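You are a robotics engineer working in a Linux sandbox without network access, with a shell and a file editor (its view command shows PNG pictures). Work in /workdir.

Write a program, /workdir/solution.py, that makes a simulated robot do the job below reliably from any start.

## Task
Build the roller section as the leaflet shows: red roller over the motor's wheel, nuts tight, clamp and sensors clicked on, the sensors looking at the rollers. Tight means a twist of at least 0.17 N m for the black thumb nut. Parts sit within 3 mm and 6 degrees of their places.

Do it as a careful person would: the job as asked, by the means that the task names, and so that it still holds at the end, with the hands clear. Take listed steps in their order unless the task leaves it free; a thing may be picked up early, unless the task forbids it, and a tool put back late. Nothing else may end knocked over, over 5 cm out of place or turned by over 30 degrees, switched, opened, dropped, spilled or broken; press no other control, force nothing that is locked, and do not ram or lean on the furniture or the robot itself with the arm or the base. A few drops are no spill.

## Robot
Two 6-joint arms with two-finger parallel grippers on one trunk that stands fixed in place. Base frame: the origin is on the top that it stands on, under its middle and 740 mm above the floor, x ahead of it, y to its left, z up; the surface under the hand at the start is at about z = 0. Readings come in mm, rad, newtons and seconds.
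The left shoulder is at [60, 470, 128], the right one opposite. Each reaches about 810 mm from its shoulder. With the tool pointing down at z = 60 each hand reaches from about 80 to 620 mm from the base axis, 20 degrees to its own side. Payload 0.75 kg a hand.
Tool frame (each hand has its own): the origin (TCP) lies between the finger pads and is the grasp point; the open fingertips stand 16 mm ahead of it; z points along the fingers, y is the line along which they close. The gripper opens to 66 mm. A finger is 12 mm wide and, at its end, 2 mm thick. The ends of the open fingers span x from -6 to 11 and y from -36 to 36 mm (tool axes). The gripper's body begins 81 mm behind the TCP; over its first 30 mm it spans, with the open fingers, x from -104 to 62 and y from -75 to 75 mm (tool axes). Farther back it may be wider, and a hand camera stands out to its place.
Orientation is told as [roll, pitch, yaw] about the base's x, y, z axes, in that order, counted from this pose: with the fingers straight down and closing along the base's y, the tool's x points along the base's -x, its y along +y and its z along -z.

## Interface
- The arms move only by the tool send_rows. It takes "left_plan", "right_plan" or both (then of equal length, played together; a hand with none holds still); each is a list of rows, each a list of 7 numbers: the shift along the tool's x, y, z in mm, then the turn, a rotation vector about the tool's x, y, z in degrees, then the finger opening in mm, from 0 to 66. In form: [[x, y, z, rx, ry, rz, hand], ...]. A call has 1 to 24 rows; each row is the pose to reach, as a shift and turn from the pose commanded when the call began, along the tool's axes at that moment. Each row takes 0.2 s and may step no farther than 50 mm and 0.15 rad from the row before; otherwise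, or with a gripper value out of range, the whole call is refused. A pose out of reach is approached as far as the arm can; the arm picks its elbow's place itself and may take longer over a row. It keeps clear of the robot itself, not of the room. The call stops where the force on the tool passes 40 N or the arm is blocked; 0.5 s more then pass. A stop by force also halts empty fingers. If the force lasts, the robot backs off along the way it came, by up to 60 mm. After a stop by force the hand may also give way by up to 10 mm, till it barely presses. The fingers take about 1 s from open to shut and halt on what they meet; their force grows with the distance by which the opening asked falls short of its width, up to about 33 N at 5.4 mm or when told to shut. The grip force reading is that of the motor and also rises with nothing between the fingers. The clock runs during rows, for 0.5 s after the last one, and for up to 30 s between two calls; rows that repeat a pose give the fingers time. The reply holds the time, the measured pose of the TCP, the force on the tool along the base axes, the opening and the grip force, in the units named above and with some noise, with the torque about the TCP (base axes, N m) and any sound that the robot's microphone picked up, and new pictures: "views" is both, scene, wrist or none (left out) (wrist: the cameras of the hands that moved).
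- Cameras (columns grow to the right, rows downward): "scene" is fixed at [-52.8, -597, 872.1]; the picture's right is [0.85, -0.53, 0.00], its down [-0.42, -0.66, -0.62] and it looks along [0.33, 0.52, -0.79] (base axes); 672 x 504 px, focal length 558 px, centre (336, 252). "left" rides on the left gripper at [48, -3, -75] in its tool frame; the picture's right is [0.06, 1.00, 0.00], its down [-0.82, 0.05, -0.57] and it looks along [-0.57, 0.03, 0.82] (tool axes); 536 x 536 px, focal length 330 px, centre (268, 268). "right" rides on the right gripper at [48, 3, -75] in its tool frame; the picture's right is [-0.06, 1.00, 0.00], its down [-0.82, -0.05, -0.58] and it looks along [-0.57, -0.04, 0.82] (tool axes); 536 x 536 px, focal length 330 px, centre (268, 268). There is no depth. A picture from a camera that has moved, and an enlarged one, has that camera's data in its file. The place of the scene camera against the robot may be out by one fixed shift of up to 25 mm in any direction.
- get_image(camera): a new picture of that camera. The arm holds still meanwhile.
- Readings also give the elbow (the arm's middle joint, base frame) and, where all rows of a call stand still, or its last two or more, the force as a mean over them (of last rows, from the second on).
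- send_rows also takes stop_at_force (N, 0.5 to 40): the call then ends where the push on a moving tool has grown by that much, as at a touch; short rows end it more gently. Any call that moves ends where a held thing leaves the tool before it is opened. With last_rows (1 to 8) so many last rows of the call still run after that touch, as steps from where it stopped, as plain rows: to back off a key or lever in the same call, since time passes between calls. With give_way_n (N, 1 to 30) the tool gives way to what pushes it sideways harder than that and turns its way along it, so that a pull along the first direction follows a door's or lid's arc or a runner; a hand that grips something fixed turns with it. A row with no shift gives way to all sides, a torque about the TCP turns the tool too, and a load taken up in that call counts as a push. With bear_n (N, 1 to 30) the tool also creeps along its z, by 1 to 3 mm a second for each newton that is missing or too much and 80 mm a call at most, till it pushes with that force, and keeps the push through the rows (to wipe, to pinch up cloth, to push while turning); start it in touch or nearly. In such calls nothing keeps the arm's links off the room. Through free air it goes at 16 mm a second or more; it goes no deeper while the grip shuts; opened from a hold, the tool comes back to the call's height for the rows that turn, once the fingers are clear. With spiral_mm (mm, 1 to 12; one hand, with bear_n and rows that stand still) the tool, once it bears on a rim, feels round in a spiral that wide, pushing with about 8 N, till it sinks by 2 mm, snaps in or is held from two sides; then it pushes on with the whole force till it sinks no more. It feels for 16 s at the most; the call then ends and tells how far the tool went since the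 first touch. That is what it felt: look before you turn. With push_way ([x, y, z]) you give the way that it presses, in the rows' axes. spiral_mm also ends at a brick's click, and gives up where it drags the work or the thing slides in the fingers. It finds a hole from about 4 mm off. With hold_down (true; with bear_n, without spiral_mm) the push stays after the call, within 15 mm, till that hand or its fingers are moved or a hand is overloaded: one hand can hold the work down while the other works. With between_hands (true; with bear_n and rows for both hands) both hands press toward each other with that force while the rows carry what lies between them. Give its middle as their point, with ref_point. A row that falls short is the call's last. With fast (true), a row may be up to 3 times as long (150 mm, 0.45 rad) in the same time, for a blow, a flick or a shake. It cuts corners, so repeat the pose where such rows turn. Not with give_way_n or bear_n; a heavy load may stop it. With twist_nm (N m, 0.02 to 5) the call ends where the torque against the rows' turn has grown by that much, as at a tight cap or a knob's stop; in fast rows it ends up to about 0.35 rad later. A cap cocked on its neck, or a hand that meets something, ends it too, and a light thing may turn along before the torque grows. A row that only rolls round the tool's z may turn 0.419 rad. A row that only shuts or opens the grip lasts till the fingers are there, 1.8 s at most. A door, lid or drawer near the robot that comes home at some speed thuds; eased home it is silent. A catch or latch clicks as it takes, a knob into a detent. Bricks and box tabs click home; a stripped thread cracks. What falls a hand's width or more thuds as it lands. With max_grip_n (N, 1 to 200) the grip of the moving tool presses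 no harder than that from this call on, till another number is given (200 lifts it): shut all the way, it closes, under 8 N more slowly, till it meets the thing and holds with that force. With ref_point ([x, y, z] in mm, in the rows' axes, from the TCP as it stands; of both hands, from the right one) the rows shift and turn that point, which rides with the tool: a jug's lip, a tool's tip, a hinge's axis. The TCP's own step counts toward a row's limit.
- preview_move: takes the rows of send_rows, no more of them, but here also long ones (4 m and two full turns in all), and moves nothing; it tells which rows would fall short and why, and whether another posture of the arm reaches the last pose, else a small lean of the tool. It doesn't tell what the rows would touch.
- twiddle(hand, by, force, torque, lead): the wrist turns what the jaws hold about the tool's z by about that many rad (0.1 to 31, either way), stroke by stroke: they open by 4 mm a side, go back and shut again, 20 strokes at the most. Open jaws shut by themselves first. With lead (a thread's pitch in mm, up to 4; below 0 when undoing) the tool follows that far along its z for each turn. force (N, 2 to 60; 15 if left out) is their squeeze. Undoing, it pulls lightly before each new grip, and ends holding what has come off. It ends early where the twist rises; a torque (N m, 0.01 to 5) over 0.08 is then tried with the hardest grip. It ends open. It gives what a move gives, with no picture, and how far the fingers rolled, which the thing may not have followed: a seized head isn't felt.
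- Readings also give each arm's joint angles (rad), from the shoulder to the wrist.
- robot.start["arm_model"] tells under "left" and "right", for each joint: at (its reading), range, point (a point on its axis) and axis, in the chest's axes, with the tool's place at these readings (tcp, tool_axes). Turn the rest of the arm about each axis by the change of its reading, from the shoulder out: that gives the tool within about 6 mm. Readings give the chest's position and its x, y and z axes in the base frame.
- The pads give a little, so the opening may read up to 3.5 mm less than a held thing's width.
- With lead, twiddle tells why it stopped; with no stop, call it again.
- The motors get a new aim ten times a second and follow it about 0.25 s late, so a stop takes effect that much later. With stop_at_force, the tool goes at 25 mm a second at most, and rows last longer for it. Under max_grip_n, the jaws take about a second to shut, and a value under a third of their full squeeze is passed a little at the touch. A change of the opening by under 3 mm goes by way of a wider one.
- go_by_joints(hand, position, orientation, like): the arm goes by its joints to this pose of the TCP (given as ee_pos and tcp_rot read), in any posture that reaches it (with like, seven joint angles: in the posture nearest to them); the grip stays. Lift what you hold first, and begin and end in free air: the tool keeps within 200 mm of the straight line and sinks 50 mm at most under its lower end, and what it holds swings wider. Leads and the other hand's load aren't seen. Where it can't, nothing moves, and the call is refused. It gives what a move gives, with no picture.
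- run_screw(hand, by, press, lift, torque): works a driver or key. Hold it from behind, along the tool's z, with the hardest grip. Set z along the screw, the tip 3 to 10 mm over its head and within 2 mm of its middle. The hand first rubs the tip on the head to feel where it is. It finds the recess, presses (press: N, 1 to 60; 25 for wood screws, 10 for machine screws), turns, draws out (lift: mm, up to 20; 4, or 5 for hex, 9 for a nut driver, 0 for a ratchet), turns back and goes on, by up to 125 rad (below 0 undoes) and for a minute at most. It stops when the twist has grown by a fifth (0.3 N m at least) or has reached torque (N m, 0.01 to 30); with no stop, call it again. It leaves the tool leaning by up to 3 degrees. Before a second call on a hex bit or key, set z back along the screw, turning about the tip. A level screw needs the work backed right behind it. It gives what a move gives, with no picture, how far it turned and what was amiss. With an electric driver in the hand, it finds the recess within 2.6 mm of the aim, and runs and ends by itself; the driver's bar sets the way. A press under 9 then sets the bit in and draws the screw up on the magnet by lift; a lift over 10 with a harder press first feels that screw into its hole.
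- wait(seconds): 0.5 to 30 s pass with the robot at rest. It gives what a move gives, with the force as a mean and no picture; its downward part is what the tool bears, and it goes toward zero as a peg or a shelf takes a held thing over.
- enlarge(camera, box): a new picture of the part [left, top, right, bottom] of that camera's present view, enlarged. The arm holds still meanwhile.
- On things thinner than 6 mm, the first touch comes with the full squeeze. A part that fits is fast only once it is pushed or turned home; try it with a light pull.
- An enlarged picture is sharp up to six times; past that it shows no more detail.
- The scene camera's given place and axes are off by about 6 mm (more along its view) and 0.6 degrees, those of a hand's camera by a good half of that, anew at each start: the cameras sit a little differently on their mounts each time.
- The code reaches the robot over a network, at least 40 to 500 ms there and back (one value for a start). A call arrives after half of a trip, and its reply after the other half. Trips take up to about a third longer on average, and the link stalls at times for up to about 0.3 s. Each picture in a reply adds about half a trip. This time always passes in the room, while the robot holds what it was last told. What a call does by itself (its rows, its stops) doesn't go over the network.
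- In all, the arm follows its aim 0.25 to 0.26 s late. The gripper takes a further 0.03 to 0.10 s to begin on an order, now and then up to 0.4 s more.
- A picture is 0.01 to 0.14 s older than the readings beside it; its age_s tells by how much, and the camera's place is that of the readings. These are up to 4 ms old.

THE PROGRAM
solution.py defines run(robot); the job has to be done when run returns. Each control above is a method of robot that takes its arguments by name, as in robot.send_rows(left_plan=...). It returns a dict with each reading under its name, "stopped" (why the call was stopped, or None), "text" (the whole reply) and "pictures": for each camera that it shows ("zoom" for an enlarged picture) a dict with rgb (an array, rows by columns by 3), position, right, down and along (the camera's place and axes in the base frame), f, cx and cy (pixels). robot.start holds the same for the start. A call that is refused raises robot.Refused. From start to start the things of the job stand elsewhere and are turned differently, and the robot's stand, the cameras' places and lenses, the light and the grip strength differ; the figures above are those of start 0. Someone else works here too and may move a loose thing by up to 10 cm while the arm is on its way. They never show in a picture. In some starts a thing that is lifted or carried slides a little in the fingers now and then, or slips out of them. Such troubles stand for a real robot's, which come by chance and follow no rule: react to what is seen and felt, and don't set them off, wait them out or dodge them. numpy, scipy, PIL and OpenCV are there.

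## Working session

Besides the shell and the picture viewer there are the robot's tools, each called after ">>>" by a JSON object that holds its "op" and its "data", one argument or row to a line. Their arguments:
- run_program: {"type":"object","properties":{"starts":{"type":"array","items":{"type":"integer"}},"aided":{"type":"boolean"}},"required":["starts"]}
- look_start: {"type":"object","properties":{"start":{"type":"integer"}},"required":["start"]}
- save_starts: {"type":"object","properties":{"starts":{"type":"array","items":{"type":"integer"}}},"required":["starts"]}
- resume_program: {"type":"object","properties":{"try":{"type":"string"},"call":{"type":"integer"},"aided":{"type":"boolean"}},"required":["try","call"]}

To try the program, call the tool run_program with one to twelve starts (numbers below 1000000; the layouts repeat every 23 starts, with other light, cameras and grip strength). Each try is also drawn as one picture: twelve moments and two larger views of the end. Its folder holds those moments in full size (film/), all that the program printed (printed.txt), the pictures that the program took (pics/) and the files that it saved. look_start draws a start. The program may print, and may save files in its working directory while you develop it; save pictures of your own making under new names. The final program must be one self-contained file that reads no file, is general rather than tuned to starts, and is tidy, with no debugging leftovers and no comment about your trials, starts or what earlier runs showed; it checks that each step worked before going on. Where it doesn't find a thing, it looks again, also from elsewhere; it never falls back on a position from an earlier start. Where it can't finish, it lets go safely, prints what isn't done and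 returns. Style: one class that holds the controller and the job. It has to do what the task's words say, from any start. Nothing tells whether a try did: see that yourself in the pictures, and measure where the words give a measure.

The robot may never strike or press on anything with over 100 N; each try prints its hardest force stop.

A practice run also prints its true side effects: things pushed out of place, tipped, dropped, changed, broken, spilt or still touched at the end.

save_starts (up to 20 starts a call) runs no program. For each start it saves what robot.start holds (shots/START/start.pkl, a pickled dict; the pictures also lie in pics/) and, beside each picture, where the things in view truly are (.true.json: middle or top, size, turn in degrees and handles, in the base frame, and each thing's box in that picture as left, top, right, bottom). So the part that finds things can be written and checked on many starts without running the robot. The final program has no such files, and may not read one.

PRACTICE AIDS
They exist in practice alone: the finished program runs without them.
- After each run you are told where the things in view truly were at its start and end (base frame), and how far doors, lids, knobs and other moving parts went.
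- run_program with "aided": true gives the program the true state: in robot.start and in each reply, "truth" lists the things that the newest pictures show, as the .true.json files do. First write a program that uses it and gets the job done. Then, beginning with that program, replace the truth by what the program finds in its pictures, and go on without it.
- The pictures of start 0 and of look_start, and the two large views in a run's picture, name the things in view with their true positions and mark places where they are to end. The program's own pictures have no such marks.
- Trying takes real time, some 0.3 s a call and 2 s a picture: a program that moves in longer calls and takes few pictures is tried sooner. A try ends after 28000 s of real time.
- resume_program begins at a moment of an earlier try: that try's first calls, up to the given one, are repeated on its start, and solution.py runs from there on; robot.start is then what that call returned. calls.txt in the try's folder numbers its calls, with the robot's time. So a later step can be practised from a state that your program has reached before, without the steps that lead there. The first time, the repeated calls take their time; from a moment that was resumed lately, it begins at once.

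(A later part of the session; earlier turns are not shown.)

```bash
cd /workdir/src; wc -l *.py; cat a_geometry.py ab_models.py
```

```text
   256 a_geometry.py
   161 ab_models.py
   199 b_vision.py
   105 bb_spot.py
     9 build.py
   188 c1_belief.py
   224 c2_move.py
    93 c3_find.py
   345 c4_job.py
    15 experiments.py
   127 experiments_old.py
   103 hook.py
   101 hook_old.py
  1926 total
"""Builds the roller section with two arms, guided by the hand cameras.

Every part is a small set of convex solids. Parts are found by colour and located by fitting their
edges. One Kalman filter ties the parts, the plate, the camera mounts and the arms' joint errors
together, and the arms are servoed through their joint friction to the poses that it gives.
Lengths are in mm.
"""
import contextlib
import functools
import itertools
import re
from types import SimpleNamespace as Bag

import cv2
import numpy as np
from scipy.linalg import block_diag
from scipy.spatial import ConvexHull
from scipy.spatial.transform import Rotation

cv2.setNumThreads(1)

UP = np.array([0.0, 0.0, 1.0])
TOOL_DOWN = np.diag([-1.0, 1.0, -1.0])


# ---------------------------------------------------------------------------------------- poses
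def pose(at=(0, 0, 0), turn=None):
    """A 4x4 pose from a position and a rotation matrix."""
    T = np.eye(4)
    T[:3, 3] = at
    if turn is not None:
        T[:3, :3] = turn
    return T


def rot(vector):
    return cv2.Rodrigues(np.array(vector, float))[0]


def turned(x=0.0, y=0.0, z=0.0):
    """A pure turn: degrees about x, then y, then z."""
    return pose(turn=Rotation.from_euler("xyz", (x, y, z), degrees=True).as_matrix())


def flat(x, y, z=0.0, yaw=0.0):
    return pose((x, y, z), rot(UP * np.radians(yaw)))


def raised(T, height):
    return pose(UP * height) @ T


def inv(T):
    return pose(-T[:3, :3].T @ T[:3, 3], T[:3, :3].T)


def put(T, points):
    return np.asarray(points, float) @ T[:3, :3].T + T[:3, 3]


def step(vector):
    """A pose from a shift and a rotation vector."""
    return pose(vector[:3], rot(vector[3:]))


def six(T):
    return np.r_[T[:3, 3], Rotation.from_matrix(T[:3, :3]).as_rotvec()]


def between(A, B):
    """The shift and the rotation vector, in base axes, that lead from pose A to pose B."""
    return six(pose(B[:3, 3] - A[:3, 3], B[:3, :3] @ A[:3, :3].T))


def skew(v):
    return np.array([[0, -v[2], v[1]], [v[2], 0, -v[0]], [-v[1], v[0], 0]])


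def adjoint(T):
    """Carries a small step in T's own axes over to the axes that T is given in."""
    R = T[:3, :3]
    return np.block([[R, skew(T[:3, 3]) @ R], [np.zeros((3, 3)), R]])


def spread(mm, degrees):
    """Covariance of a small step with these standard deviations."""
    return np.diag(np.r_[np.ones(3) * mm, np.radians(np.ones(3) * degrees)] ** 2)


def level_spread(T, mm, degrees):
    """Covariance, in T's own axes, of a step whose standard deviations are told in base axes."""
    A = adjoint(pose(turn=T[:3, :3].T))
    return A @ spread(mm, degrees) @ A.T


def length(v):
    return np.linalg.norm(v, axis=-1)


def unit(v):
    return v / (length(v)[..., None] + 1e-12)


def yaw_of(T):
    return np.degrees(np.arctan2(T[1, 0], T[0, 0]))


def wrap(angle, period=360.0):
    return (angle + period / 2) % period - period / 2


# ----------------------------------------------------------------------------------------- arms
JOINTS = [0, 1, 3, 4, 5, 6]
SHOULDER, ELBOW, ROLL = 1, 2, 5


def read_chain(start, side):
    """An arm's joint axes in the base frame."""
    model = start["arm_model"][side]
    square = lambda axes: Rotation.from_matrix(np.array(axes, float).T).as_matrix()
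    chest = pose(start["chest position"], square(start["chest axes"]))
    at, point, axis, limits = (np.array(model[key], float)[JOINTS] for key in ("at", "point", "axis", "range"))
    return Bag(at=at, point=put(chest, point), axis=unit(axis @ chest[:3, :3].T), limits=limits,
               tool=chest @ pose(model["tcp"], square(model["tool_axes"])))


def forward(chain, q):
    """The tool's pose, its Jacobian, and a point on each joint's axis."""
    R, shift, axes, points = np.eye(3), np.zeros(3), np.empty((6, 3)), np.empty((6, 3))
    for j in range(6):
        axes[j], points[j] = R @ chain.axis[j], R @ chain.point[j] + shift
        R = R @ rot(chain.axis[j] * (q[j] - chain.at[j]))
        shift = points[j] - R @ chain.point[j]
    T = pose(shift, R) @ chain.tool
    return T, np.vstack([np.cross(axes, T[:3, 3] - points).T, axes.T]), points


def backward(chain, T, q):
    """Joint angles near q that give this pose, or None."""
    for _ in range(40):
        now, J, _ = forward(chain, q)
        miss = between(now, T)
        if length(miss[:3]) < 1e-3 and length(miss[3:]) < 1e-5:
            return q
        change = np.linalg.lstsq(J, miss, rcond=None)[0]
        q = q + change * min(1.0, 0.4 / np.abs(change).max())
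        if q[ELBOW] < 0.2:
            return None
    return None


def weight_torques(chain, q, payload=0.0):
    """The rough torque (N m) that the arm's weight and a payload (kg) put on each joint."""
    T, J, p = forward(chain, q)
    masses = ((0.8, (p[1] + p[2]) / 2, 2), (0.8, (p[2] + p[4]) / 2, 3), (0.9, (p[4] + T[:3, 3]) / 2, 5),
              (payload, T[:3, 3], 5))
    torques = np.zeros(6)
    for mass, at, borne_by in masses:
        torques[:borne_by] += (np.cross(at - p, -9.81e-3 * mass * UP) * J[3:].T).sum(1)[:borne_by]
    return torques


# --------------------------------------------------------------------------------------- solids
COLOURS = dict(mat=(35, 82, 103), plate=(192, 187, 182), pink=(150, 60, 78), green=(104, 136, 72),
               navy=(32, 36, 72), grey=(66, 66, 68), steel=(140, 142, 144), gear=(114, 115, 117),
               black=(34, 34, 34), red=(148, 51, 58), purple=(115, 106, 146), yellow=(164, 144, 58),
               blue=(52, 84, 130), white=(200, 198, 198), cap=(91, 84, 86), tray=(60, 60, 62),
               hole=(36, 36, 36), bore=(14, 14, 14), hidden=(33, 33, 33))
PAINT = {name: k for k, name in enumerate(COLOURS)}
OPPONENT = np.array([[0.33, 0.33, 0.33], [0.7, -0.7, 0.0], [0.4, 0.4, -0.8]])
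TINT = np.log(np.array(list(COLOURS.values()), float) + 12) @ OPPONENT.T


def hull(paint, corners, edges=(), rounding=0.0):
    """A convex solid; its edges are pairs of corner numbers."""
    corners = np.array(corners, float)
    planes = np.unique(np.round(ConvexHull(corners).equations, 6), axis=0)
    return Bag(paint=PAINT[paint], corners=corners, planes=planes, edges=list(edges), rounding=rounding, radius=None)


def prism(paint, outline, low, high, axis=2, rounding=0.0):
    """A convex outline drawn out from low to high along an axis."""
    n = len(outline)
    corners = [np.insert(np.array(p, float), axis, h) for h in (low, high) for p in outline]
    edges = [(a + k, a + (k + 1) % n) for a in (0, n) for k in range(n)] + [(k, k + n) for k in range(n)]
    return hull(paint, corners, edges, rounding)


def box(paint, x0, x1, y0, y1, z0, z1, rounding=0.0):
    return prism(paint, [(x0, y0), (x1, y0), (x1, y1), (x0, y1)], z0, z1, 2, rounding)


def rod(paint, a, b, radius, rounding=0.0):
    a, b = np.array(a, float), np.array(b, float)
    axis = unit(b - a)
    u = unit(np.cross(axis, (0.3, 0.5, 0.8)))
    v = np.cross(axis, u)
    angles = np.arange(12)[:, None] * np.pi / 6
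    ring = 1.02 * radius * (np.cos(angles) * u + np.sin(angles) * v)
    return Bag(paint=PAINT[paint], corners=np.vstack([a + ring, b + ring]), a=a, b=b, axis=axis, u=u, v=v,
               radius=radius, rounding=rounding)


def moved(solid, T):
    """A copy of a solid at another pose."""
    copy = Bag(**vars(solid))
    copy.corners = put(T, solid.corners)
    if solid.radius is None:
        copy.planes = solid.planes @ inv(T)
    else:
        copy.a, copy.b = put(T, [solid.a, solid.b])
        copy.axis, copy.u, copy.v = np.array([solid.axis, solid.u, solid.v]) @ T[:3, :3].T
    return copy


def edge_runs(s):
    """For each edge of a solid: its length, and a function from a fraction of it to point, way and two normals."""
    if s.radius is None:
        for i, j in s.edges:
            a, b = s.corners[i], s.corners[j]
            off = np.abs(s.planes @ np.r_[a, 1]) + np.abs(s.planes @ np.r_[b, 1])
            first, second = s.planes[np.argsort(off)[:2], :3]
            way, span = unit(b - a), length(b - a) - 1.0 - s.rounding
            yield span, lambda t: ((a + b) / 2 + (t - 0.5) * span * way, way, first, second)
    else:
        out = lambda t: np.cos(2 * np.pi * t) * s.u + np.sin(2 * np.pi * t) * s.v
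        for end, normal in ((s.a, -s.axis), (s.b, s.axis)):
            yield 2 * np.pi * s.radius, lambda t: (end + s.radius * out(t), out(t + 0.25), out(t), normal)


def shape(solids, counts=None):
    """A rigid set of solids with points strewn along its edges."""
    rows, numbers = [np.zeros((0, 15))], []
    for k, s in enumerate(solids):
        for span, run in edge_runs(s):
            n = max(0, int(span / 0.5)) if counts is None else counts[len(numbers)]
            numbers.append(n)
            serial = np.arange(n)[:, None]
            columns = run((serial + 0.5) / max(n, 1)) + (k, serial - n // 2, s.rounding)
            rows.append(np.hstack([column + np.zeros((n, 1)) for column in columns]))
    return Bag(solids=solids, rows=np.vstack(rows), counts=numbers, corners=np.vstack([s.corners for s in solids]))


def clearance(solids, points):
    """About how far each of the points is from the solids."""
    least = np.full(len(points), np.inf)
    for s in solids:
        if s.radius is None:
            off = (points @ s.planes[:, :3].T + s.planes[:, 3]).max(1)
        else:
            h = (points - s.a) @ s.axis
            off = np.max([length(points - s.a - h[:, None] * s.axis) - s.radius, -h, h - length(s.b - s.a)], 0)
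        least = np.minimum(least, off)
    return least


# ---------------------------------------------------------------------------------------- parts
# The plate's x runs along the roller section, its y points to the sensor posts and its top is at z = 0.
# A part's axes are those of the plate when it sits in its place.
PLATE_TOP = 16.0
WALL_TOP = 60.3
SLOTS = [38.0 * k - 95.0 for k in range(6)]


def hole(x, y, z, radius, paint="hole"):
    return rod(paint, (x, y, z - 0.1), (x, y, z + 0.02), radius)


def plate_solids():
    solids = [box("plate", -185, 185, -60, 80, -13, 0, 0.8)]
    for s, paint, edge in ((-1, "pink", -60), (1, "green", 80)):
        solids += [box(paint, -148, 148, 35 * s - 4, 35 * s + 4, -0.5, 0.03),
                   box("grey", 76 * s - 7, 76 * s + 7, 57, 71, 0, 58, 0.8),
                   box("grey", 76 * s - 4, 76 * s + 4, 60, 68, 58, 68, 0.8),
                   box("grey", 44.2 * s - 77.5, 44.2 * s - 74.5, -12, 12, 0, 5, 0.5),
                   box("grey", -77, -57, 15.2 * s - 1.5, 15.2 * s + 1.5, 0, 5, 0.5),
                   rod("steel", (-44.2, 18.1 * s, 0), (-44.2, 18.1 * s, 7.5), 1.9)]
        for e in (-1, 1):
            solids += [rod("steel", (160 * e, 35 * s, 0), (160 * e, 35 * s, 17), 2.8),
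                       box("navy", 170.6 * e, 185.9 * e, edge - 8 * s, edge + 0.9 * s, -13, 0.6, 0.8)]
    return solids


def motor_solids():
    return [box("green", -42, 42, -13.1, 13.1, 0, 4.5, 0.7), box("gear", -39.7, 3.5, -11.3, 11.3, 4.5, 32.7, 0.7),
            rod("steel", (3.5, 0, 17), (35.7, 0, 17), 12), rod("cap", (35.7, 0, 17), (40.7, 0, 17), 12, 1.0),
            rod("black", (-19, 14.4, 22.5), (-19, 21.5, 22.5), 16.8, 1.0),
            rod("pink", (-19, 21.4, 22.5), (-19, 21.6, 22.5), 9)]


def clamp_solids():
    return [box("pink", -8, 8, -22, 22, 31, 35.5, 0.7)] + [box("pink", -8, 8, 14 * s, 22 * s, 0, 31, 0.7) for s in (-1, 1)]


def frame_solids(paint):
    floor = 49.3
    solids = [box(paint, -174, 174, -12, 12, 0, 5.5, 0.7), box(paint, -126, 126, -4, 4, 5.5, floor, 0.7)]
    for a, b in zip([-126] + [x + 3.5 for x in SLOTS], [x - 3.5 for x in SLOTS] + [126]):
        outline = [(a, floor), (b, floor), (b, WALL_TOP - 2), (b - 2, WALL_TOP), (a + 2, WALL_TOP), (a, WALL_TOP - 2)]
        solids.append(prism(paint, outline, -4, 4, 1, 0.7))
    solids += [rod("steel", (x, 0, WALL_TOP), (x, 0, 69), 2.5, 1.0) for x in (-116, -76, 76, 116)]
    return solids + [hole(x, 0, 5.5, 3.6) for x in (-160, 160)]


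def nut_solids():
    angles = np.radians(np.arange(12) * 30 + 15)
    return [prism("black", 12.35 * np.c_[np.cos(angles), np.sin(angles)], 4, 15, 2, 0.7),
            rod("black", (0, 0, 0), (0, 0, 4), 7), hole(0, 0, 15, 3.35, "bore")]


def roller_solids(paint):
    return [rod(paint, (0, -27, 0), (0, 27, 0), 11, 1.0), rod("black", (0, -30, 0), (0, 30, 0), 5),
            rod("steel", (0, -40, 0), (0, 40, 0), 3)]


def rail_solids():
    return [box("purple", -105, 105, -6, 6, 0, 12, 0.7)] + [hole(x, 0, 12, 3) for x in (-76, 76)]


def stop_solids():
    return [box("yellow", -7, 7, -43, 43, 0, 18, 0.7)] + [hole(0, y, 18, 3.2) for y in (-35, 35)]


def sensor_solids():
    return [box("blue", -13, 13, -9, 9, 0, 28, 0.8), prism("white", [(-8, 6), (0, -6), (8, 6)], 27.9, 28.03),
            rod("black", (-4, -9, 22), (-4, -15, 22), 2.5, 1.5), rod("steel", (4, -9, 22), (4, -15, 22), 2.5, 1.5)]


def fingers(opening, paint="hidden"):
    """Both fingers in the tool's axes."""
    solids = []
    for s in (-1, 1):
        corners = np.array([(7.8, 0.1, 16), (-2.1, 0.1, 16), (7.8, 2, 16), (-2.1, 2, 16),
                            (22.8, 25.8, -50), (-23.7, 5.6, -50), (21.7, 5.6, -50), (-23.7, 25.8, -50)])
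        root = [(-24, -49), (19, -41), (26.5, -46), (29, -53), (23, -85), (-35, -85)]
        solids += [hull(paint, (corners + (0, opening / 2, 0)) * (1, s, 1), [(0, 1), (2, 4), (1, 5)]),
                   hull("hidden", [(x, s * (opening / 2 + y), z) for x, z in root for y in (5.5, 32)])]
    return shape(solids)


def grasps(tip, across, width, leans=(0,), spins=(0,), pad=3.0):
    """Poses of the tool on a part: the fingertips go to tip and close along the axis across, on this width.

    The hand may lean about the closing line, and spin about the y of a round part.
    """
    return [Bag(width=width, T=turned(y=spin) @ pose(tip + UP * 5 * abs(np.sin(np.radians(lean))))
                @ turned(y=lean, z=flip + 90 * (across == "x")) @ pose(turn=TOOL_DOWN) @ pose((-pad, 0, -FINGERTIP[2])))
            for flip in (0, 180) for lean in leans for spin in spins]


def kind(solids, paint, count, period, holds, rim, pegs=(0, 0), spins=(0,), rests=(0.0,), click=False):
    """What the job needs to know about one kind of part.

    paint: the colour to look for; period: the turn after which it looks the same; rim: its height over its seat when
    it first touches; pegs: this point and its opposite must be in line then; rests: the heights at which it may lie.
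    """
    turns = [turned(y=spin, z=yaw) for yaw in range(0, 360, period) for spin in spins]
    return Bag(model=shape(solids), paint=PAINT[paint], count=count, period=period, grasps=holds, turns=turns, rim=rim,
               pegs=np.outer((-1, 1), np.r_[pegs, 0.0]), rests=rests, click=click)


def frame_kind(paint):
    return kind(frame_solids(paint), paint, 1, 180, grasps((0, 0, 40), "y", 8, TILTS), 17, (160, 0))


def roller_kind(paint, count):
    holds = grasps((0, 0, -6), "x", 22, (0, -14, 14, -28, 28), TILTS[:7])
    return kind(roller_solids(paint), paint, count, 180, holds, 13, (0, 35), TILTS[:7], (ON_TRAY, 11.0))


FINGERTIP = np.array([3.0, 0.0, 16.0])
TILTS = (0, -8, 8, -16, 16, -24, 24, -32, 32)
PLATE = kind(plate_solids(), "plate", 1, 360, [], 0, rests=(PLATE_TOP,))
TRAY = shape([box("tray", -25, 25, -42, 42, 0, 3.9)])
ON_TRAY = 15.0
CRADLES = [pose((x, y, 0)) for x in (-50, 0, 50) for y in (-100, 0, 100) if x or y]  # a roller's neighbours in the tray
KINDS = {
    "pink frame": frame_kind("pink"),
    "green frame": frame_kind("green"),
    "rail": kind(rail_solids(), "purple", 2, 180, grasps((0, 0, 3), "y", 12, TILTS), 8.7, (76, 0)),
    "stop": kind(stop_solids(), "yellow", 2, 180, grasps((0, 0, 5), "x", 14, TILTS), 8.7, (0, 35)),
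    "red roller": roller_kind("red", 1),
    "clamp": kind(clamp_solids(), "pink", 1, 180, grasps((0, 0, 18), "y", 44) + grasps((0, 0, 20), "x", 16, TILTS),
                  7.5, (0, 18), click=True),
    "sensor": kind(sensor_solids(), "white", 2, 360, grasps((0, 0, 10), "x", 26, TILTS[:5]), 10, (8, 0), click=True),
    "motor": kind(motor_solids(), "gear", 1, 360, grasps((11, 0, 9), "y", 24), 5, (40, 0)),
    "steel roller": roller_kind("steel", 5),
    "nut": kind(nut_solids(), "black", 4, 30, grasps((0, 0, 8), "y", 24, pad=0.5), 11.5),
}

# The leaflet's steps: the part, its seat on the plate, and the frames that carry it.
BOTH = ("pink frame", "green frame")
STEPS = ([("motor", flat(-76, 0), ()), ("clamp", flat(-44.2, 0), ()),
          ("green frame", flat(0, 35), ()), ("pink frame", flat(0, -35), ())]
         + [("nut", flat(x, y, 5.5), ()) for x in (160, -160) for y in (35, -35)]
         + [("red roller" if x == SLOTS[0] else "steel roller", flat(x, 0, 52.3), BOTH) for x in SLOTS[::-1]]
         + [("rail", flat(0, 35, WALL_TOP), BOTH[1:]), ("rail", flat(0, -35, WALL_TOP), BOTH[:1])]
         + [("stop", flat(x, 0, WALL_TOP), BOTH) for x in (116, -116)]
         + [("sensor", flat(x, 64, 58), ()) for x in (76, -76)])

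# The hands keep off the table, the walls, the leaflet's stand, the camera mast and the arms' feet.
KEEP_OFF = [box("mat", -200, 900, -900, 900, -50, 0), box("mat", 735, 900, -900, 900, 0, 900),
            box("mat", -200, 900, 625, 900, 0, 900), rod("mat", (0, 0, 0), (0, 0, 900), 55),
            prism("mat", [(503, 0), (640, 260), (700, 0)], -235, 235, 1)]
KEEP_OFF += [rod("mat", (60, y, 0), (60, y, top), radius) for y in (-470, 470) for top, radius in ((50, 105), (150, 65))]


def hand_points(opening):
    """Points on the outside of the gripper, in the tool's axes."""
    finger = [(x, s * (opening / 2 + y), z) for s in (-1, 1) for z in np.linspace(16, -50, 9)
              for x in (7.8 + 0.23 * (16 - z), 3, -2.1 - 0.33 * (16 - z)) for y in (0.5, 2 + 0.36 * (16 - z))]
    body = [(x * u, y * v, z) for x, y in ((25, 75), (62, 25), (104, 25)) for u in (-1, 1) for v in (-1, 1)
            for z in (-78, -115, -150) if x * u < 100]
    return np.array(finger + body)
```

```bash
cd /workdir/src; cat b_vision.py bb_spot.py
```

```text
# ------------------------------------------------------------------------------------- pictures
def as_picture(raw):
    rgb = np.asarray(raw["rgb"])
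    axes = Rotation.from_matrix(np.array([raw["right"], raw["down"], raw["along"]], float).T).as_matrix()
    return Bag(f=float(raw["f"]), centre=np.array([raw["cx"], raw["cy"]], float), size=np.array(rgb.shape[1::-1]),
               soft=cv2.GaussianBlur(rgb.astype(np.float32), (0, 0), 0.7), told=pose(raw["position"], axes))


def project(picture, points):
    """Pixel places of points that are given in camera axes."""
    return picture.f * points[..., :2] / np.maximum(points[..., 2:], 1e-3) + picture.centre


def rays(picture, pixels):
    pixels = np.asarray(pixels, float)
    return np.concatenate([(pixels - picture.centre) / picture.f, np.ones(pixels.shape[:-1] + (1,))], -1)


def pierce(s, origin, directions):
    """Where rays enter and leave a solid, and the normal where they enter."""
    if s.radius is None:
        slope = directions @ s.planes[:, :3].T
        t = -(s.planes[:, :3] @ origin + s.planes[:, 3]) / np.where(np.abs(slope) < 1e-9, 1e-9, slope)
        enter = np.where(slope < -1e-9, t, -1e9)
        return enter.max(1), np.where(slope >= -1e-9, t, 1e9).min(1), s.planes[enter.argmax(1), :3]
    start = origin - s.a
    h, slope = start @ s.axis, directions @ s.axis + 1e-12
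    o, d = start - h * s.axis, directions - slope[:, None] * s.axis
    a, b = (d * d).sum(1) + 1e-12, d @ o
    square = b * b - a * (o @ o - s.radius ** 2)
    root = np.sqrt(np.maximum(square, 0))
    side, ends = (-b - root) / a, np.array([-h / slope, (length(s.b - s.a) - h) / slope])
    face = np.where((side > ends.min(0))[:, None], (o + side[:, None] * d) / s.radius,
                    -np.sign(slope)[:, None] * s.axis)
    return np.maximum(side, ends.min(0)), np.where(square > 0, np.minimum((-b + root) / a, ends.max(0)), -1e9), face


def trace(scene, picture, pixels):
    """What each pixel's ray meets first: depth, paint, number of the solid, and surface normal."""
    directions = rays(picture, pixels)
    n = len(directions)
    depth, paint, solid, normal = np.full(n, 1e6), np.zeros(n, int), np.full(n, -1), np.zeros((n, 3))
    number = -1
    for model, T in scene:
        origin, local = inv(T)[:3, 3], directions @ T[:3, :3]
        for s in model.solids:
            number += 1
            seen = put(T, s.corners)
            if seen[:, 2].max() < 1:
                continue
            i = np.arange(n)
            if seen[:, 2].min() > 1:
                uv = project(picture, seen)
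                (u0, v0), (u1, v1), (u, v) = uv.min(0) - 2, uv.max(0) + 2, pixels.T
                i = np.flatnonzero((u > u0) & (u < u1) & (v > v0) & (v < v1))
            if len(i):
                near, far, face = pierce(s, origin, local[i])
                hit = (near < far) & (near > 0) & (near < depth[i])
                i = i[hit]
                depth[i], paint[i], solid[i], normal[i] = near[hit], s.paint, number, face[hit] @ T[:3, :3].T
    return depth, paint, solid, normal


def outline_rows(model, eye):
    """The edge points of a model, and those on the sides of its rods as seen from the eye."""
    rows = [model.rows]
    for k, s in enumerate(model.solids):
        if s.radius is None:
            continue
        off = eye - s.a - ((eye - s.a) @ s.axis) * s.axis
        n = int(round(length(s.b - s.a))) * 2 - 1
        if length(off) < 1.2 * s.radius or n < 2:
            continue
        cos, serial = s.radius / length(off), np.arange(n)[:, None]
        for side in (-1, 1):
            out = cos * unit(off) + side * np.sqrt(1 - cos * cos) * np.cross(s.axis, unit(off))
            points = s.a + s.radius * out + (serial + 1) / (n + 1) * (s.b - s.a)
            rows.append(np.hstack([c + np.zeros((n, 1)) for c in (points, s.axis, out, out, k, serial - n // 2, 0)]))
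    return np.vstack(rows)


def rounded(rows, eye):
    """Where edge points appear, given that the edges are rounded off."""
    points, ways, a, b = (rows[:, k:k + 3] for k in (0, 3, 6, 9))
    view = points - eye
    out = unit(np.cross(ways, view))
    out *= np.sign((out * (a + b)).sum(1))[:, None]
    crease = ((a * view).sum(1) * (b * view).sum(1) > 0)[:, None]
    return points + rows[:, 14:] * (np.where(crease, unit(a + b), out) - (a + b) / (1.001 + (a * b).sum(1))[:, None])


def visible_edges(picture, model, T, others, gap=5.0):
    """Points on the model's edges that this picture should show, with the paints on both sides."""
    eye = inv(T)[:3, 3]
    rows = outline_rows(model, eye)
    seen = put(T, rows[:, :3])
    uv = project(picture, seen)
    along = project(picture, seen + 0.5 * rows[:, 3:6] @ T[:3, :3].T) - uv
    every = np.maximum(1, np.round(gap / (length(along) + 1e-6)))
    facing = np.minimum(*(((rows[:, :3] - eye) * rows[:, k:k + 3]).sum(1) for k in (6, 9))) < 0.5
    inside = (seen[:, 2] > 15) & (uv > 4).all(1) & (uv < picture.size - 4).all(1)
    i = np.flatnonzero(inside & facing & (rows[:, 13] % every == 0))
    far, across = seen[i, 2], unit(along[i]) @ np.array([[0, 1.0], [-1, 0]])
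    probes = uv[i] + np.array([-2.5, -0.4, 0.4, 2.5])[:, None, None] * across
    hits = trace([(model, T)] + list(others), picture, probes.reshape(-1, 2))
    depth, paint, solid, normal = (a.reshape((4, len(i)) + a.shape[1:]) for a in hits)
    own = (solid[1:3] == rows[i, 12]).any(0)
    front = depth[1:3].min(0) > far - 1.5 - 8 * far / picture.f
    bent = (normal[1] * normal[2]).sum(1) < 0.6
    clear = (paint[0] == paint[1]) & (paint[2] == paint[3]) & (paint != PAINT["hidden"]).all(0)
    k = own & front & clear & ((paint[1] != paint[2]) | bent)
    points = rounded(rows[i[k]], eye)
    mine = (solid[1:3, k] >= 0) & (solid[1:3, k] < len(model.solids))
    return Bag(points=points, uv=project(picture, put(T, points)), across=across[k], before=paint[1][k],
               after=paint[2][k], outward=1.0 * mine[0] - mine[1], index=i[k])


def find_edges(picture, e, reach):
    """Along each point's normal: where the best edges of the expected colours lie, and how good they are."""
    offsets = np.arange(-reach - 3, reach + 4, dtype=np.float32)
    along = e.across @ np.array([[0, 1.0], [-1, 0]])
    grid = (e.uv - 0.5)[:, None] + offsets[:, None] * e.across[:, None]
    line = sum(cv2.remap(picture.soft, (grid + t * along[:, None]).astype(np.float32), None, cv2.INTER_LINEAR,
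                         borderMode=cv2.BORDER_REPLICATE) for t in (-1.5, 0, 1.5)) / 3
    slope = length((line[:, 2:] - line[:, :-2]) @ OPPONENT.T)
    left, middle, right = slope[:, 1:-3], slope[:, 2:-2], slope[:, 3:-1]
    peak = (middle >= left) & (middle > right)
    place = offsets[3:-3] + np.where(peak, 0.5 * (left - right) / np.minimum(left - 2 * middle + right, -1e-6), 0)
    tint, weights = np.log(line + 12) @ OPPONENT.T, np.array([0.25, 1, 1])
    change = tint[:, 5:-1] + tint[:, 6:] - tint[:, 1:-5] - tint[:, :-6]
    expected = (TINT[e.after] - TINT[e.before]) * weights
    agree = (unit(change * weights) * unit(expected)[:, None]).sum(2)
    sure = np.clip(length(expected) / 0.17, 0, 1)[:, None]
    match = sure * (0.05 + 0.95 * np.clip(agree, 0, 1) ** 2) + (1 - sure) * 0.5 * unit(change)[..., 0] ** 2
    strength = (middle / (line[:, 3:-3].mean(2) + 40)) ** 2
    standing = 0.4 + 0.6 * middle / (middle.max(1, keepdims=True) + 1e-6)
    quality = peak * match * standing * strength / (strength + 0.06 ** 2)
    best = np.argsort(-quality, axis=1)[:, :5]
    e.offset, e.quality, e.sure = np.take_along_axis(place, best, 1), np.take_along_axis(quality, best, 1), sure[:, 0]


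def gather(picture, model, T, others, cov, most):
    """Edge candidates, searched as far as the covariance asks for. A seventh slope lets the outline swell."""
    e = visible_edges(picture, model, T, others)
    if len(e.uv) < 3:
        return None
    seen = put(T, e.points)
    scale = picture.f / seen[:, 2:]
    pull = np.c_[e.across, -(e.across * seen[:, :2]).sum(1) / seen[:, 2]] * scale @ T[:3, :3]
    e.slopes = np.c_[pull, np.cross(e.points, pull), e.outward[:, None] * np.hypot(0.25, 0.1 * scale)]
    e.blur = np.hypot(0.5, 0.1 * scale[:, 0])
    doubt = np.sqrt(((e.slopes @ cov) * e.slopes).sum(1))
    find_edges(picture, e, int(np.clip(2.5 * np.percentile(doubt, 80) + 3, 4, most)))
    return e


def settle(e, steps, lean, information, widths):
    """Robust least squares from several starting steps at once, with a shrinking tolerance."""
    outer = (e.slopes[:, :, None] * e.slopes[:, None]).reshape(-1, 49)
    worth = min(1.0, 60 / len(e.blur))
    for width in widths:
        tolerance = np.hypot(e.blur, width)
        miss = e.offset - (steps @ e.slopes.T)[..., None]
        belief = e.quality * np.exp(-0.5 * (miss / tolerance[:, None]) ** 2)
        total = belief.sum(2)
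        weight = worth * total / (total + 0.15) / tolerance ** 2
        miss = (belief * miss).sum(2) / (total + 1e-9)
        normal = (weight @ outer).reshape(-1, 7, 7)
        pull = (weight * miss) @ e.slopes - (steps + lean) @ information
        steps = steps + np.linalg.solve(normal + information, pull[..., None])[..., 0]
    merit = worth * np.log(total + 0.15).sum(1) - 0.5 * (((steps + lean) @ information) * (steps + lean)).sum(1)
    k = merit.argmax()
    return steps[k], normal[k], total[k]


def fit(picture, model, guess, cov, others=(), search=None):
    """The pose of a model in camera axes, from its edges and a guess with this covariance.

    Its support is the share of the expected edges that were found; search narrows where they are sought.
    """
    T, information = guess, block_diag(np.linalg.inv(cov), 1)
    doubt = np.linalg.inv(information if search is None else information + block_diag(np.linalg.inv(search), 0))
    draws = np.random.default_rng(0).standard_normal((40, 7))
    result = Bag(T=guess, cov=cov, support=0.0, count=0, slopes=np.zeros((1, 6)))
    for most, tries, rounds in ((40, 40, 9), (14, 8, 6), (6, 0, 2)):
        e = gather(picture, model, T, others, doubt, most)
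        if e is None:
            break
        wide = np.sqrt(np.median(((e.slopes @ doubt) * e.slopes).sum(1)))
        starts = np.vstack([np.zeros(7), draws[:tries] @ np.linalg.cholesky(doubt).T])
        widths = np.r_[np.geomspace(np.clip(0.6 * wide, 0.6, 10), 0.5, rounds), 0, 0, 0]
        move, normal, total = settle(e, starts, np.r_[six(inv(guess) @ T), 0], information, widths)
        T, after = T @ step(move[:6]), np.linalg.inv(normal + information)
        doubt = doubt * 0.06 + after
        support = (e.sure * np.clip(total / 0.25, 0, 1)).sum() / (e.sure.sum() + 3)
        result = Bag(T=T, cov=after[:6, :6], support=support, count=int(e.sure.sum()), slopes=e.slopes[:, :6], swell=move[6])
    return result


def likeness(picture):
    """For each paint, how well each pixel of the halved picture matches it (0 to 1). The mat is the reference."""
    tint = np.log(cv2.resize(picture.soft, None, fx=0.5, fy=0.5, interpolation=cv2.INTER_AREA) + 12) @ OPPONENT.T
    teal = length((tint - TINT[PAINT["mat"]])[..., 1:]) < 0.25
    if teal.mean() > 0.02:
        tint -= (np.median(tint[teal], 0) - TINT[PAINT["mat"]]) * (0.6, 0.2, 0.8)
    tint, cost = tint.astype(np.float32), []
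    for bright, *colour in TINT:
        depth, hue = np.hypot(*colour), np.arctan2(colour[1], colour[0])
        lighter = tint[..., 0] - bright
        deeper = tint[..., 1] * np.cos(hue) + tint[..., 2] * np.sin(hue) - depth * (1 + 0.4 * np.minimum(lighter, 0.3))
        aside = tint[..., 2] * np.cos(hue) - tint[..., 1] * np.sin(hue)
        cost.append((lighter / 0.38) ** 2 + (deeper / (0.05 + 0.2 * depth)) ** 2 + (aside / (0.05 + 0.04 * depth)) ** 2)
    cost = np.array(cost, np.float32)
    return np.exp(-(cost - np.minimum(cost.min(0), 9)) / 4)


def draw(canvas, outlines, values):
    for uv, value in zip(outlines, values):
        corners = np.round(16 * np.clip(uv - 0.5, -4e3, 4e3)).astype(np.int32)
        cv2.fillConvexPoly(canvas, cv2.convexHull(corners), value, shift=4)
    return canvas


def on_level(picture, camera, pixel, height):
    """The point at this height that a pixel shows."""
    ray = camera[:3, :3] @ rays(picture, pixel)
    return camera[:3, 3] + ray * (height - camera[2, 3]) / min(ray[2], -1e-3)


def uncovered(picture, scene):
    """The pixels of the halved picture that none of these things cover."""
    seen = [put(T, s.corners) for model, T in scene for s in model.solids if s.paint != PAINT["tray"]]
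    outlines = [project(picture, np.c_[c[:, :2], np.maximum(c[:, 2], 4)]) / 2 for c in seen if c[:, 2].max() > 4]
    return cv2.erode(draw(np.ones(picture.size[::-1] // 2, np.uint8), outlines, itertools.repeat(0)), np.ones((3, 3)))


def in_sight(picture, model, T, others):
    """The share of a model that the picture shows, with these other things about."""
    seen = put(T, model.rows[::max(1, len(model.rows) // 150), :3])
    uv = project(picture, seen)
    inside = (seen[:, 2] > 15) & (uv > 0).all(1) & (uv < picture.size).all(1)
    return (trace(others, picture, uv[inside])[0] > seen[inside, 2] - 6).sum() / len(seen)


def match_outline(picture, camera, free, kind, pixel, lies):
    """Of these ways to lie near a pixel, the one whose coloured outline matches best: its score, pose and pixel."""
    model, view = kind.model, inv(camera)
    middle = (model.corners.min(0) + model.corners.max(0)) / 2
    size = length(np.ptp(model.corners, axis=0)) * picture.f
    size /= put(view, on_level(picture, camera, pixel, put(lies[0], middle)[2]))[2]
    scale = min(1.0, 56 / size)
    half = int(0.6 * size * scale) + 4
    room = half + int(0.35 * size * scale) + 2
    crop = np.array([[2 * scale, 0, 0], [0, 2 * scale, 0]]) + np.outer(room - 0.5 - (pixel - 1) * scale, (0, 0, 1))
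    cut = lambda image: cv2.warpAffine(cv2.blur(image, (max(1, round(0.5 / scale)),) * 2), crop, (2 * room, 2 * room))
    maps = {p: cut((2 * picture.likeness[p] - 1) * free) for p in {s.paint for s in model.solids}}
    around = cut(picture.likeness[kind.paint] * free)
    best = -np.inf, None, None
    for lie in lies:
        centre = put(lie, middle)
        T = pose(on_level(picture, camera, pixel, centre[2]) - centre) @ lie
        solids = sorted(model.solids, key=lambda s: put(T, s.corners)[:, 2].max())
        outlines = [(project(picture, put(view @ T, s.corners)) - pixel) * scale + half for s in solids]
        drawn = draw(np.zeros((2 * half, 2 * half), np.uint8), outlines, [s.paint for s in solids])
        inside = (drawn > 0).astype(np.float32)
        ring = cv2.dilate(inside, np.ones((7, 7))) - cv2.dilate(inside, np.ones((3, 3)))
        score = sum(cv2.matchTemplate(image, (drawn == p).astype(np.float32), cv2.TM_CCORR) for p, image in maps.items())
        score = score / (inside.sum() + 1) - cv2.matchTemplate(around, ring, cv2.TM_CCORR) / (ring.sum() + 1)
        _, top, _, at = cv2.minMaxLoc(score)
        if top > best[0]:
            found = pixel + (np.array(at) - (room - half)) / scale
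            best = top, pose(on_level(picture, camera, found, centre[2]) - centre) @ lie, found
    return best


def spot(picture, camera, scene, kind):
    """Rough poses of the things of this kind in a picture, the likeliest first; scene is what is known already."""
    if not hasattr(picture, "likeness"):
        picture.likeness = likeness(picture)
    free = uncovered(picture, scene)
    patch = np.sort(np.ptp(np.vstack([s.corners for s in kind.model.solids if s.paint == kind.paint]), axis=0))
    extent = np.sort(np.ptp(kind.model.corners, axis=0))
    blobs = ((picture.likeness[kind.paint] * free) > 0.55).astype(np.uint8)
    _, _, stats, centres = cv2.connectedComponentsWithStats(cv2.morphologyEx(blobs, cv2.MORPH_CLOSE, np.ones((3, 3))))
    yaw_step = min(15.0, 60 * extent[0] / extent[2] + 1)
    found = []
    for area, pixel in zip(stats[1:, 4], 2 * centres[1:] + 1):
        at = on_level(picture, camera, pixel, kind.rests[0] + 10)
        area *= (2 * put(inv(camera), at)[2] / picture.f) ** 2
        if not (on_table(at) and 0.08 * patch[1] * patch[2] < area < 3 * extent[1] * extent[2]):
            continue
        for rest in kind.rests:
            lies = [flat(0, 0, rest, yaw) for yaw in np.arange(0, kind.period, yaw_step)]
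            score, T, near = match_outline(picture, camera, free, kind, pixel, lies)
            if score > -0.1:
                lies = [flat(0, 0, rest, yaw_of(T) + k * yaw_step / 2) for k in (-2, -1, 0, 1, 2)]
                found.append(match_outline(picture, camera, free, kind, near, lies)[:2])
    return [T for score, T in sorted(found, key=lambda hit: -hit[0]) if score > 0]


def on_table(at):
    return 40 < at[0] < 720 and abs(at[1]) < 640
```

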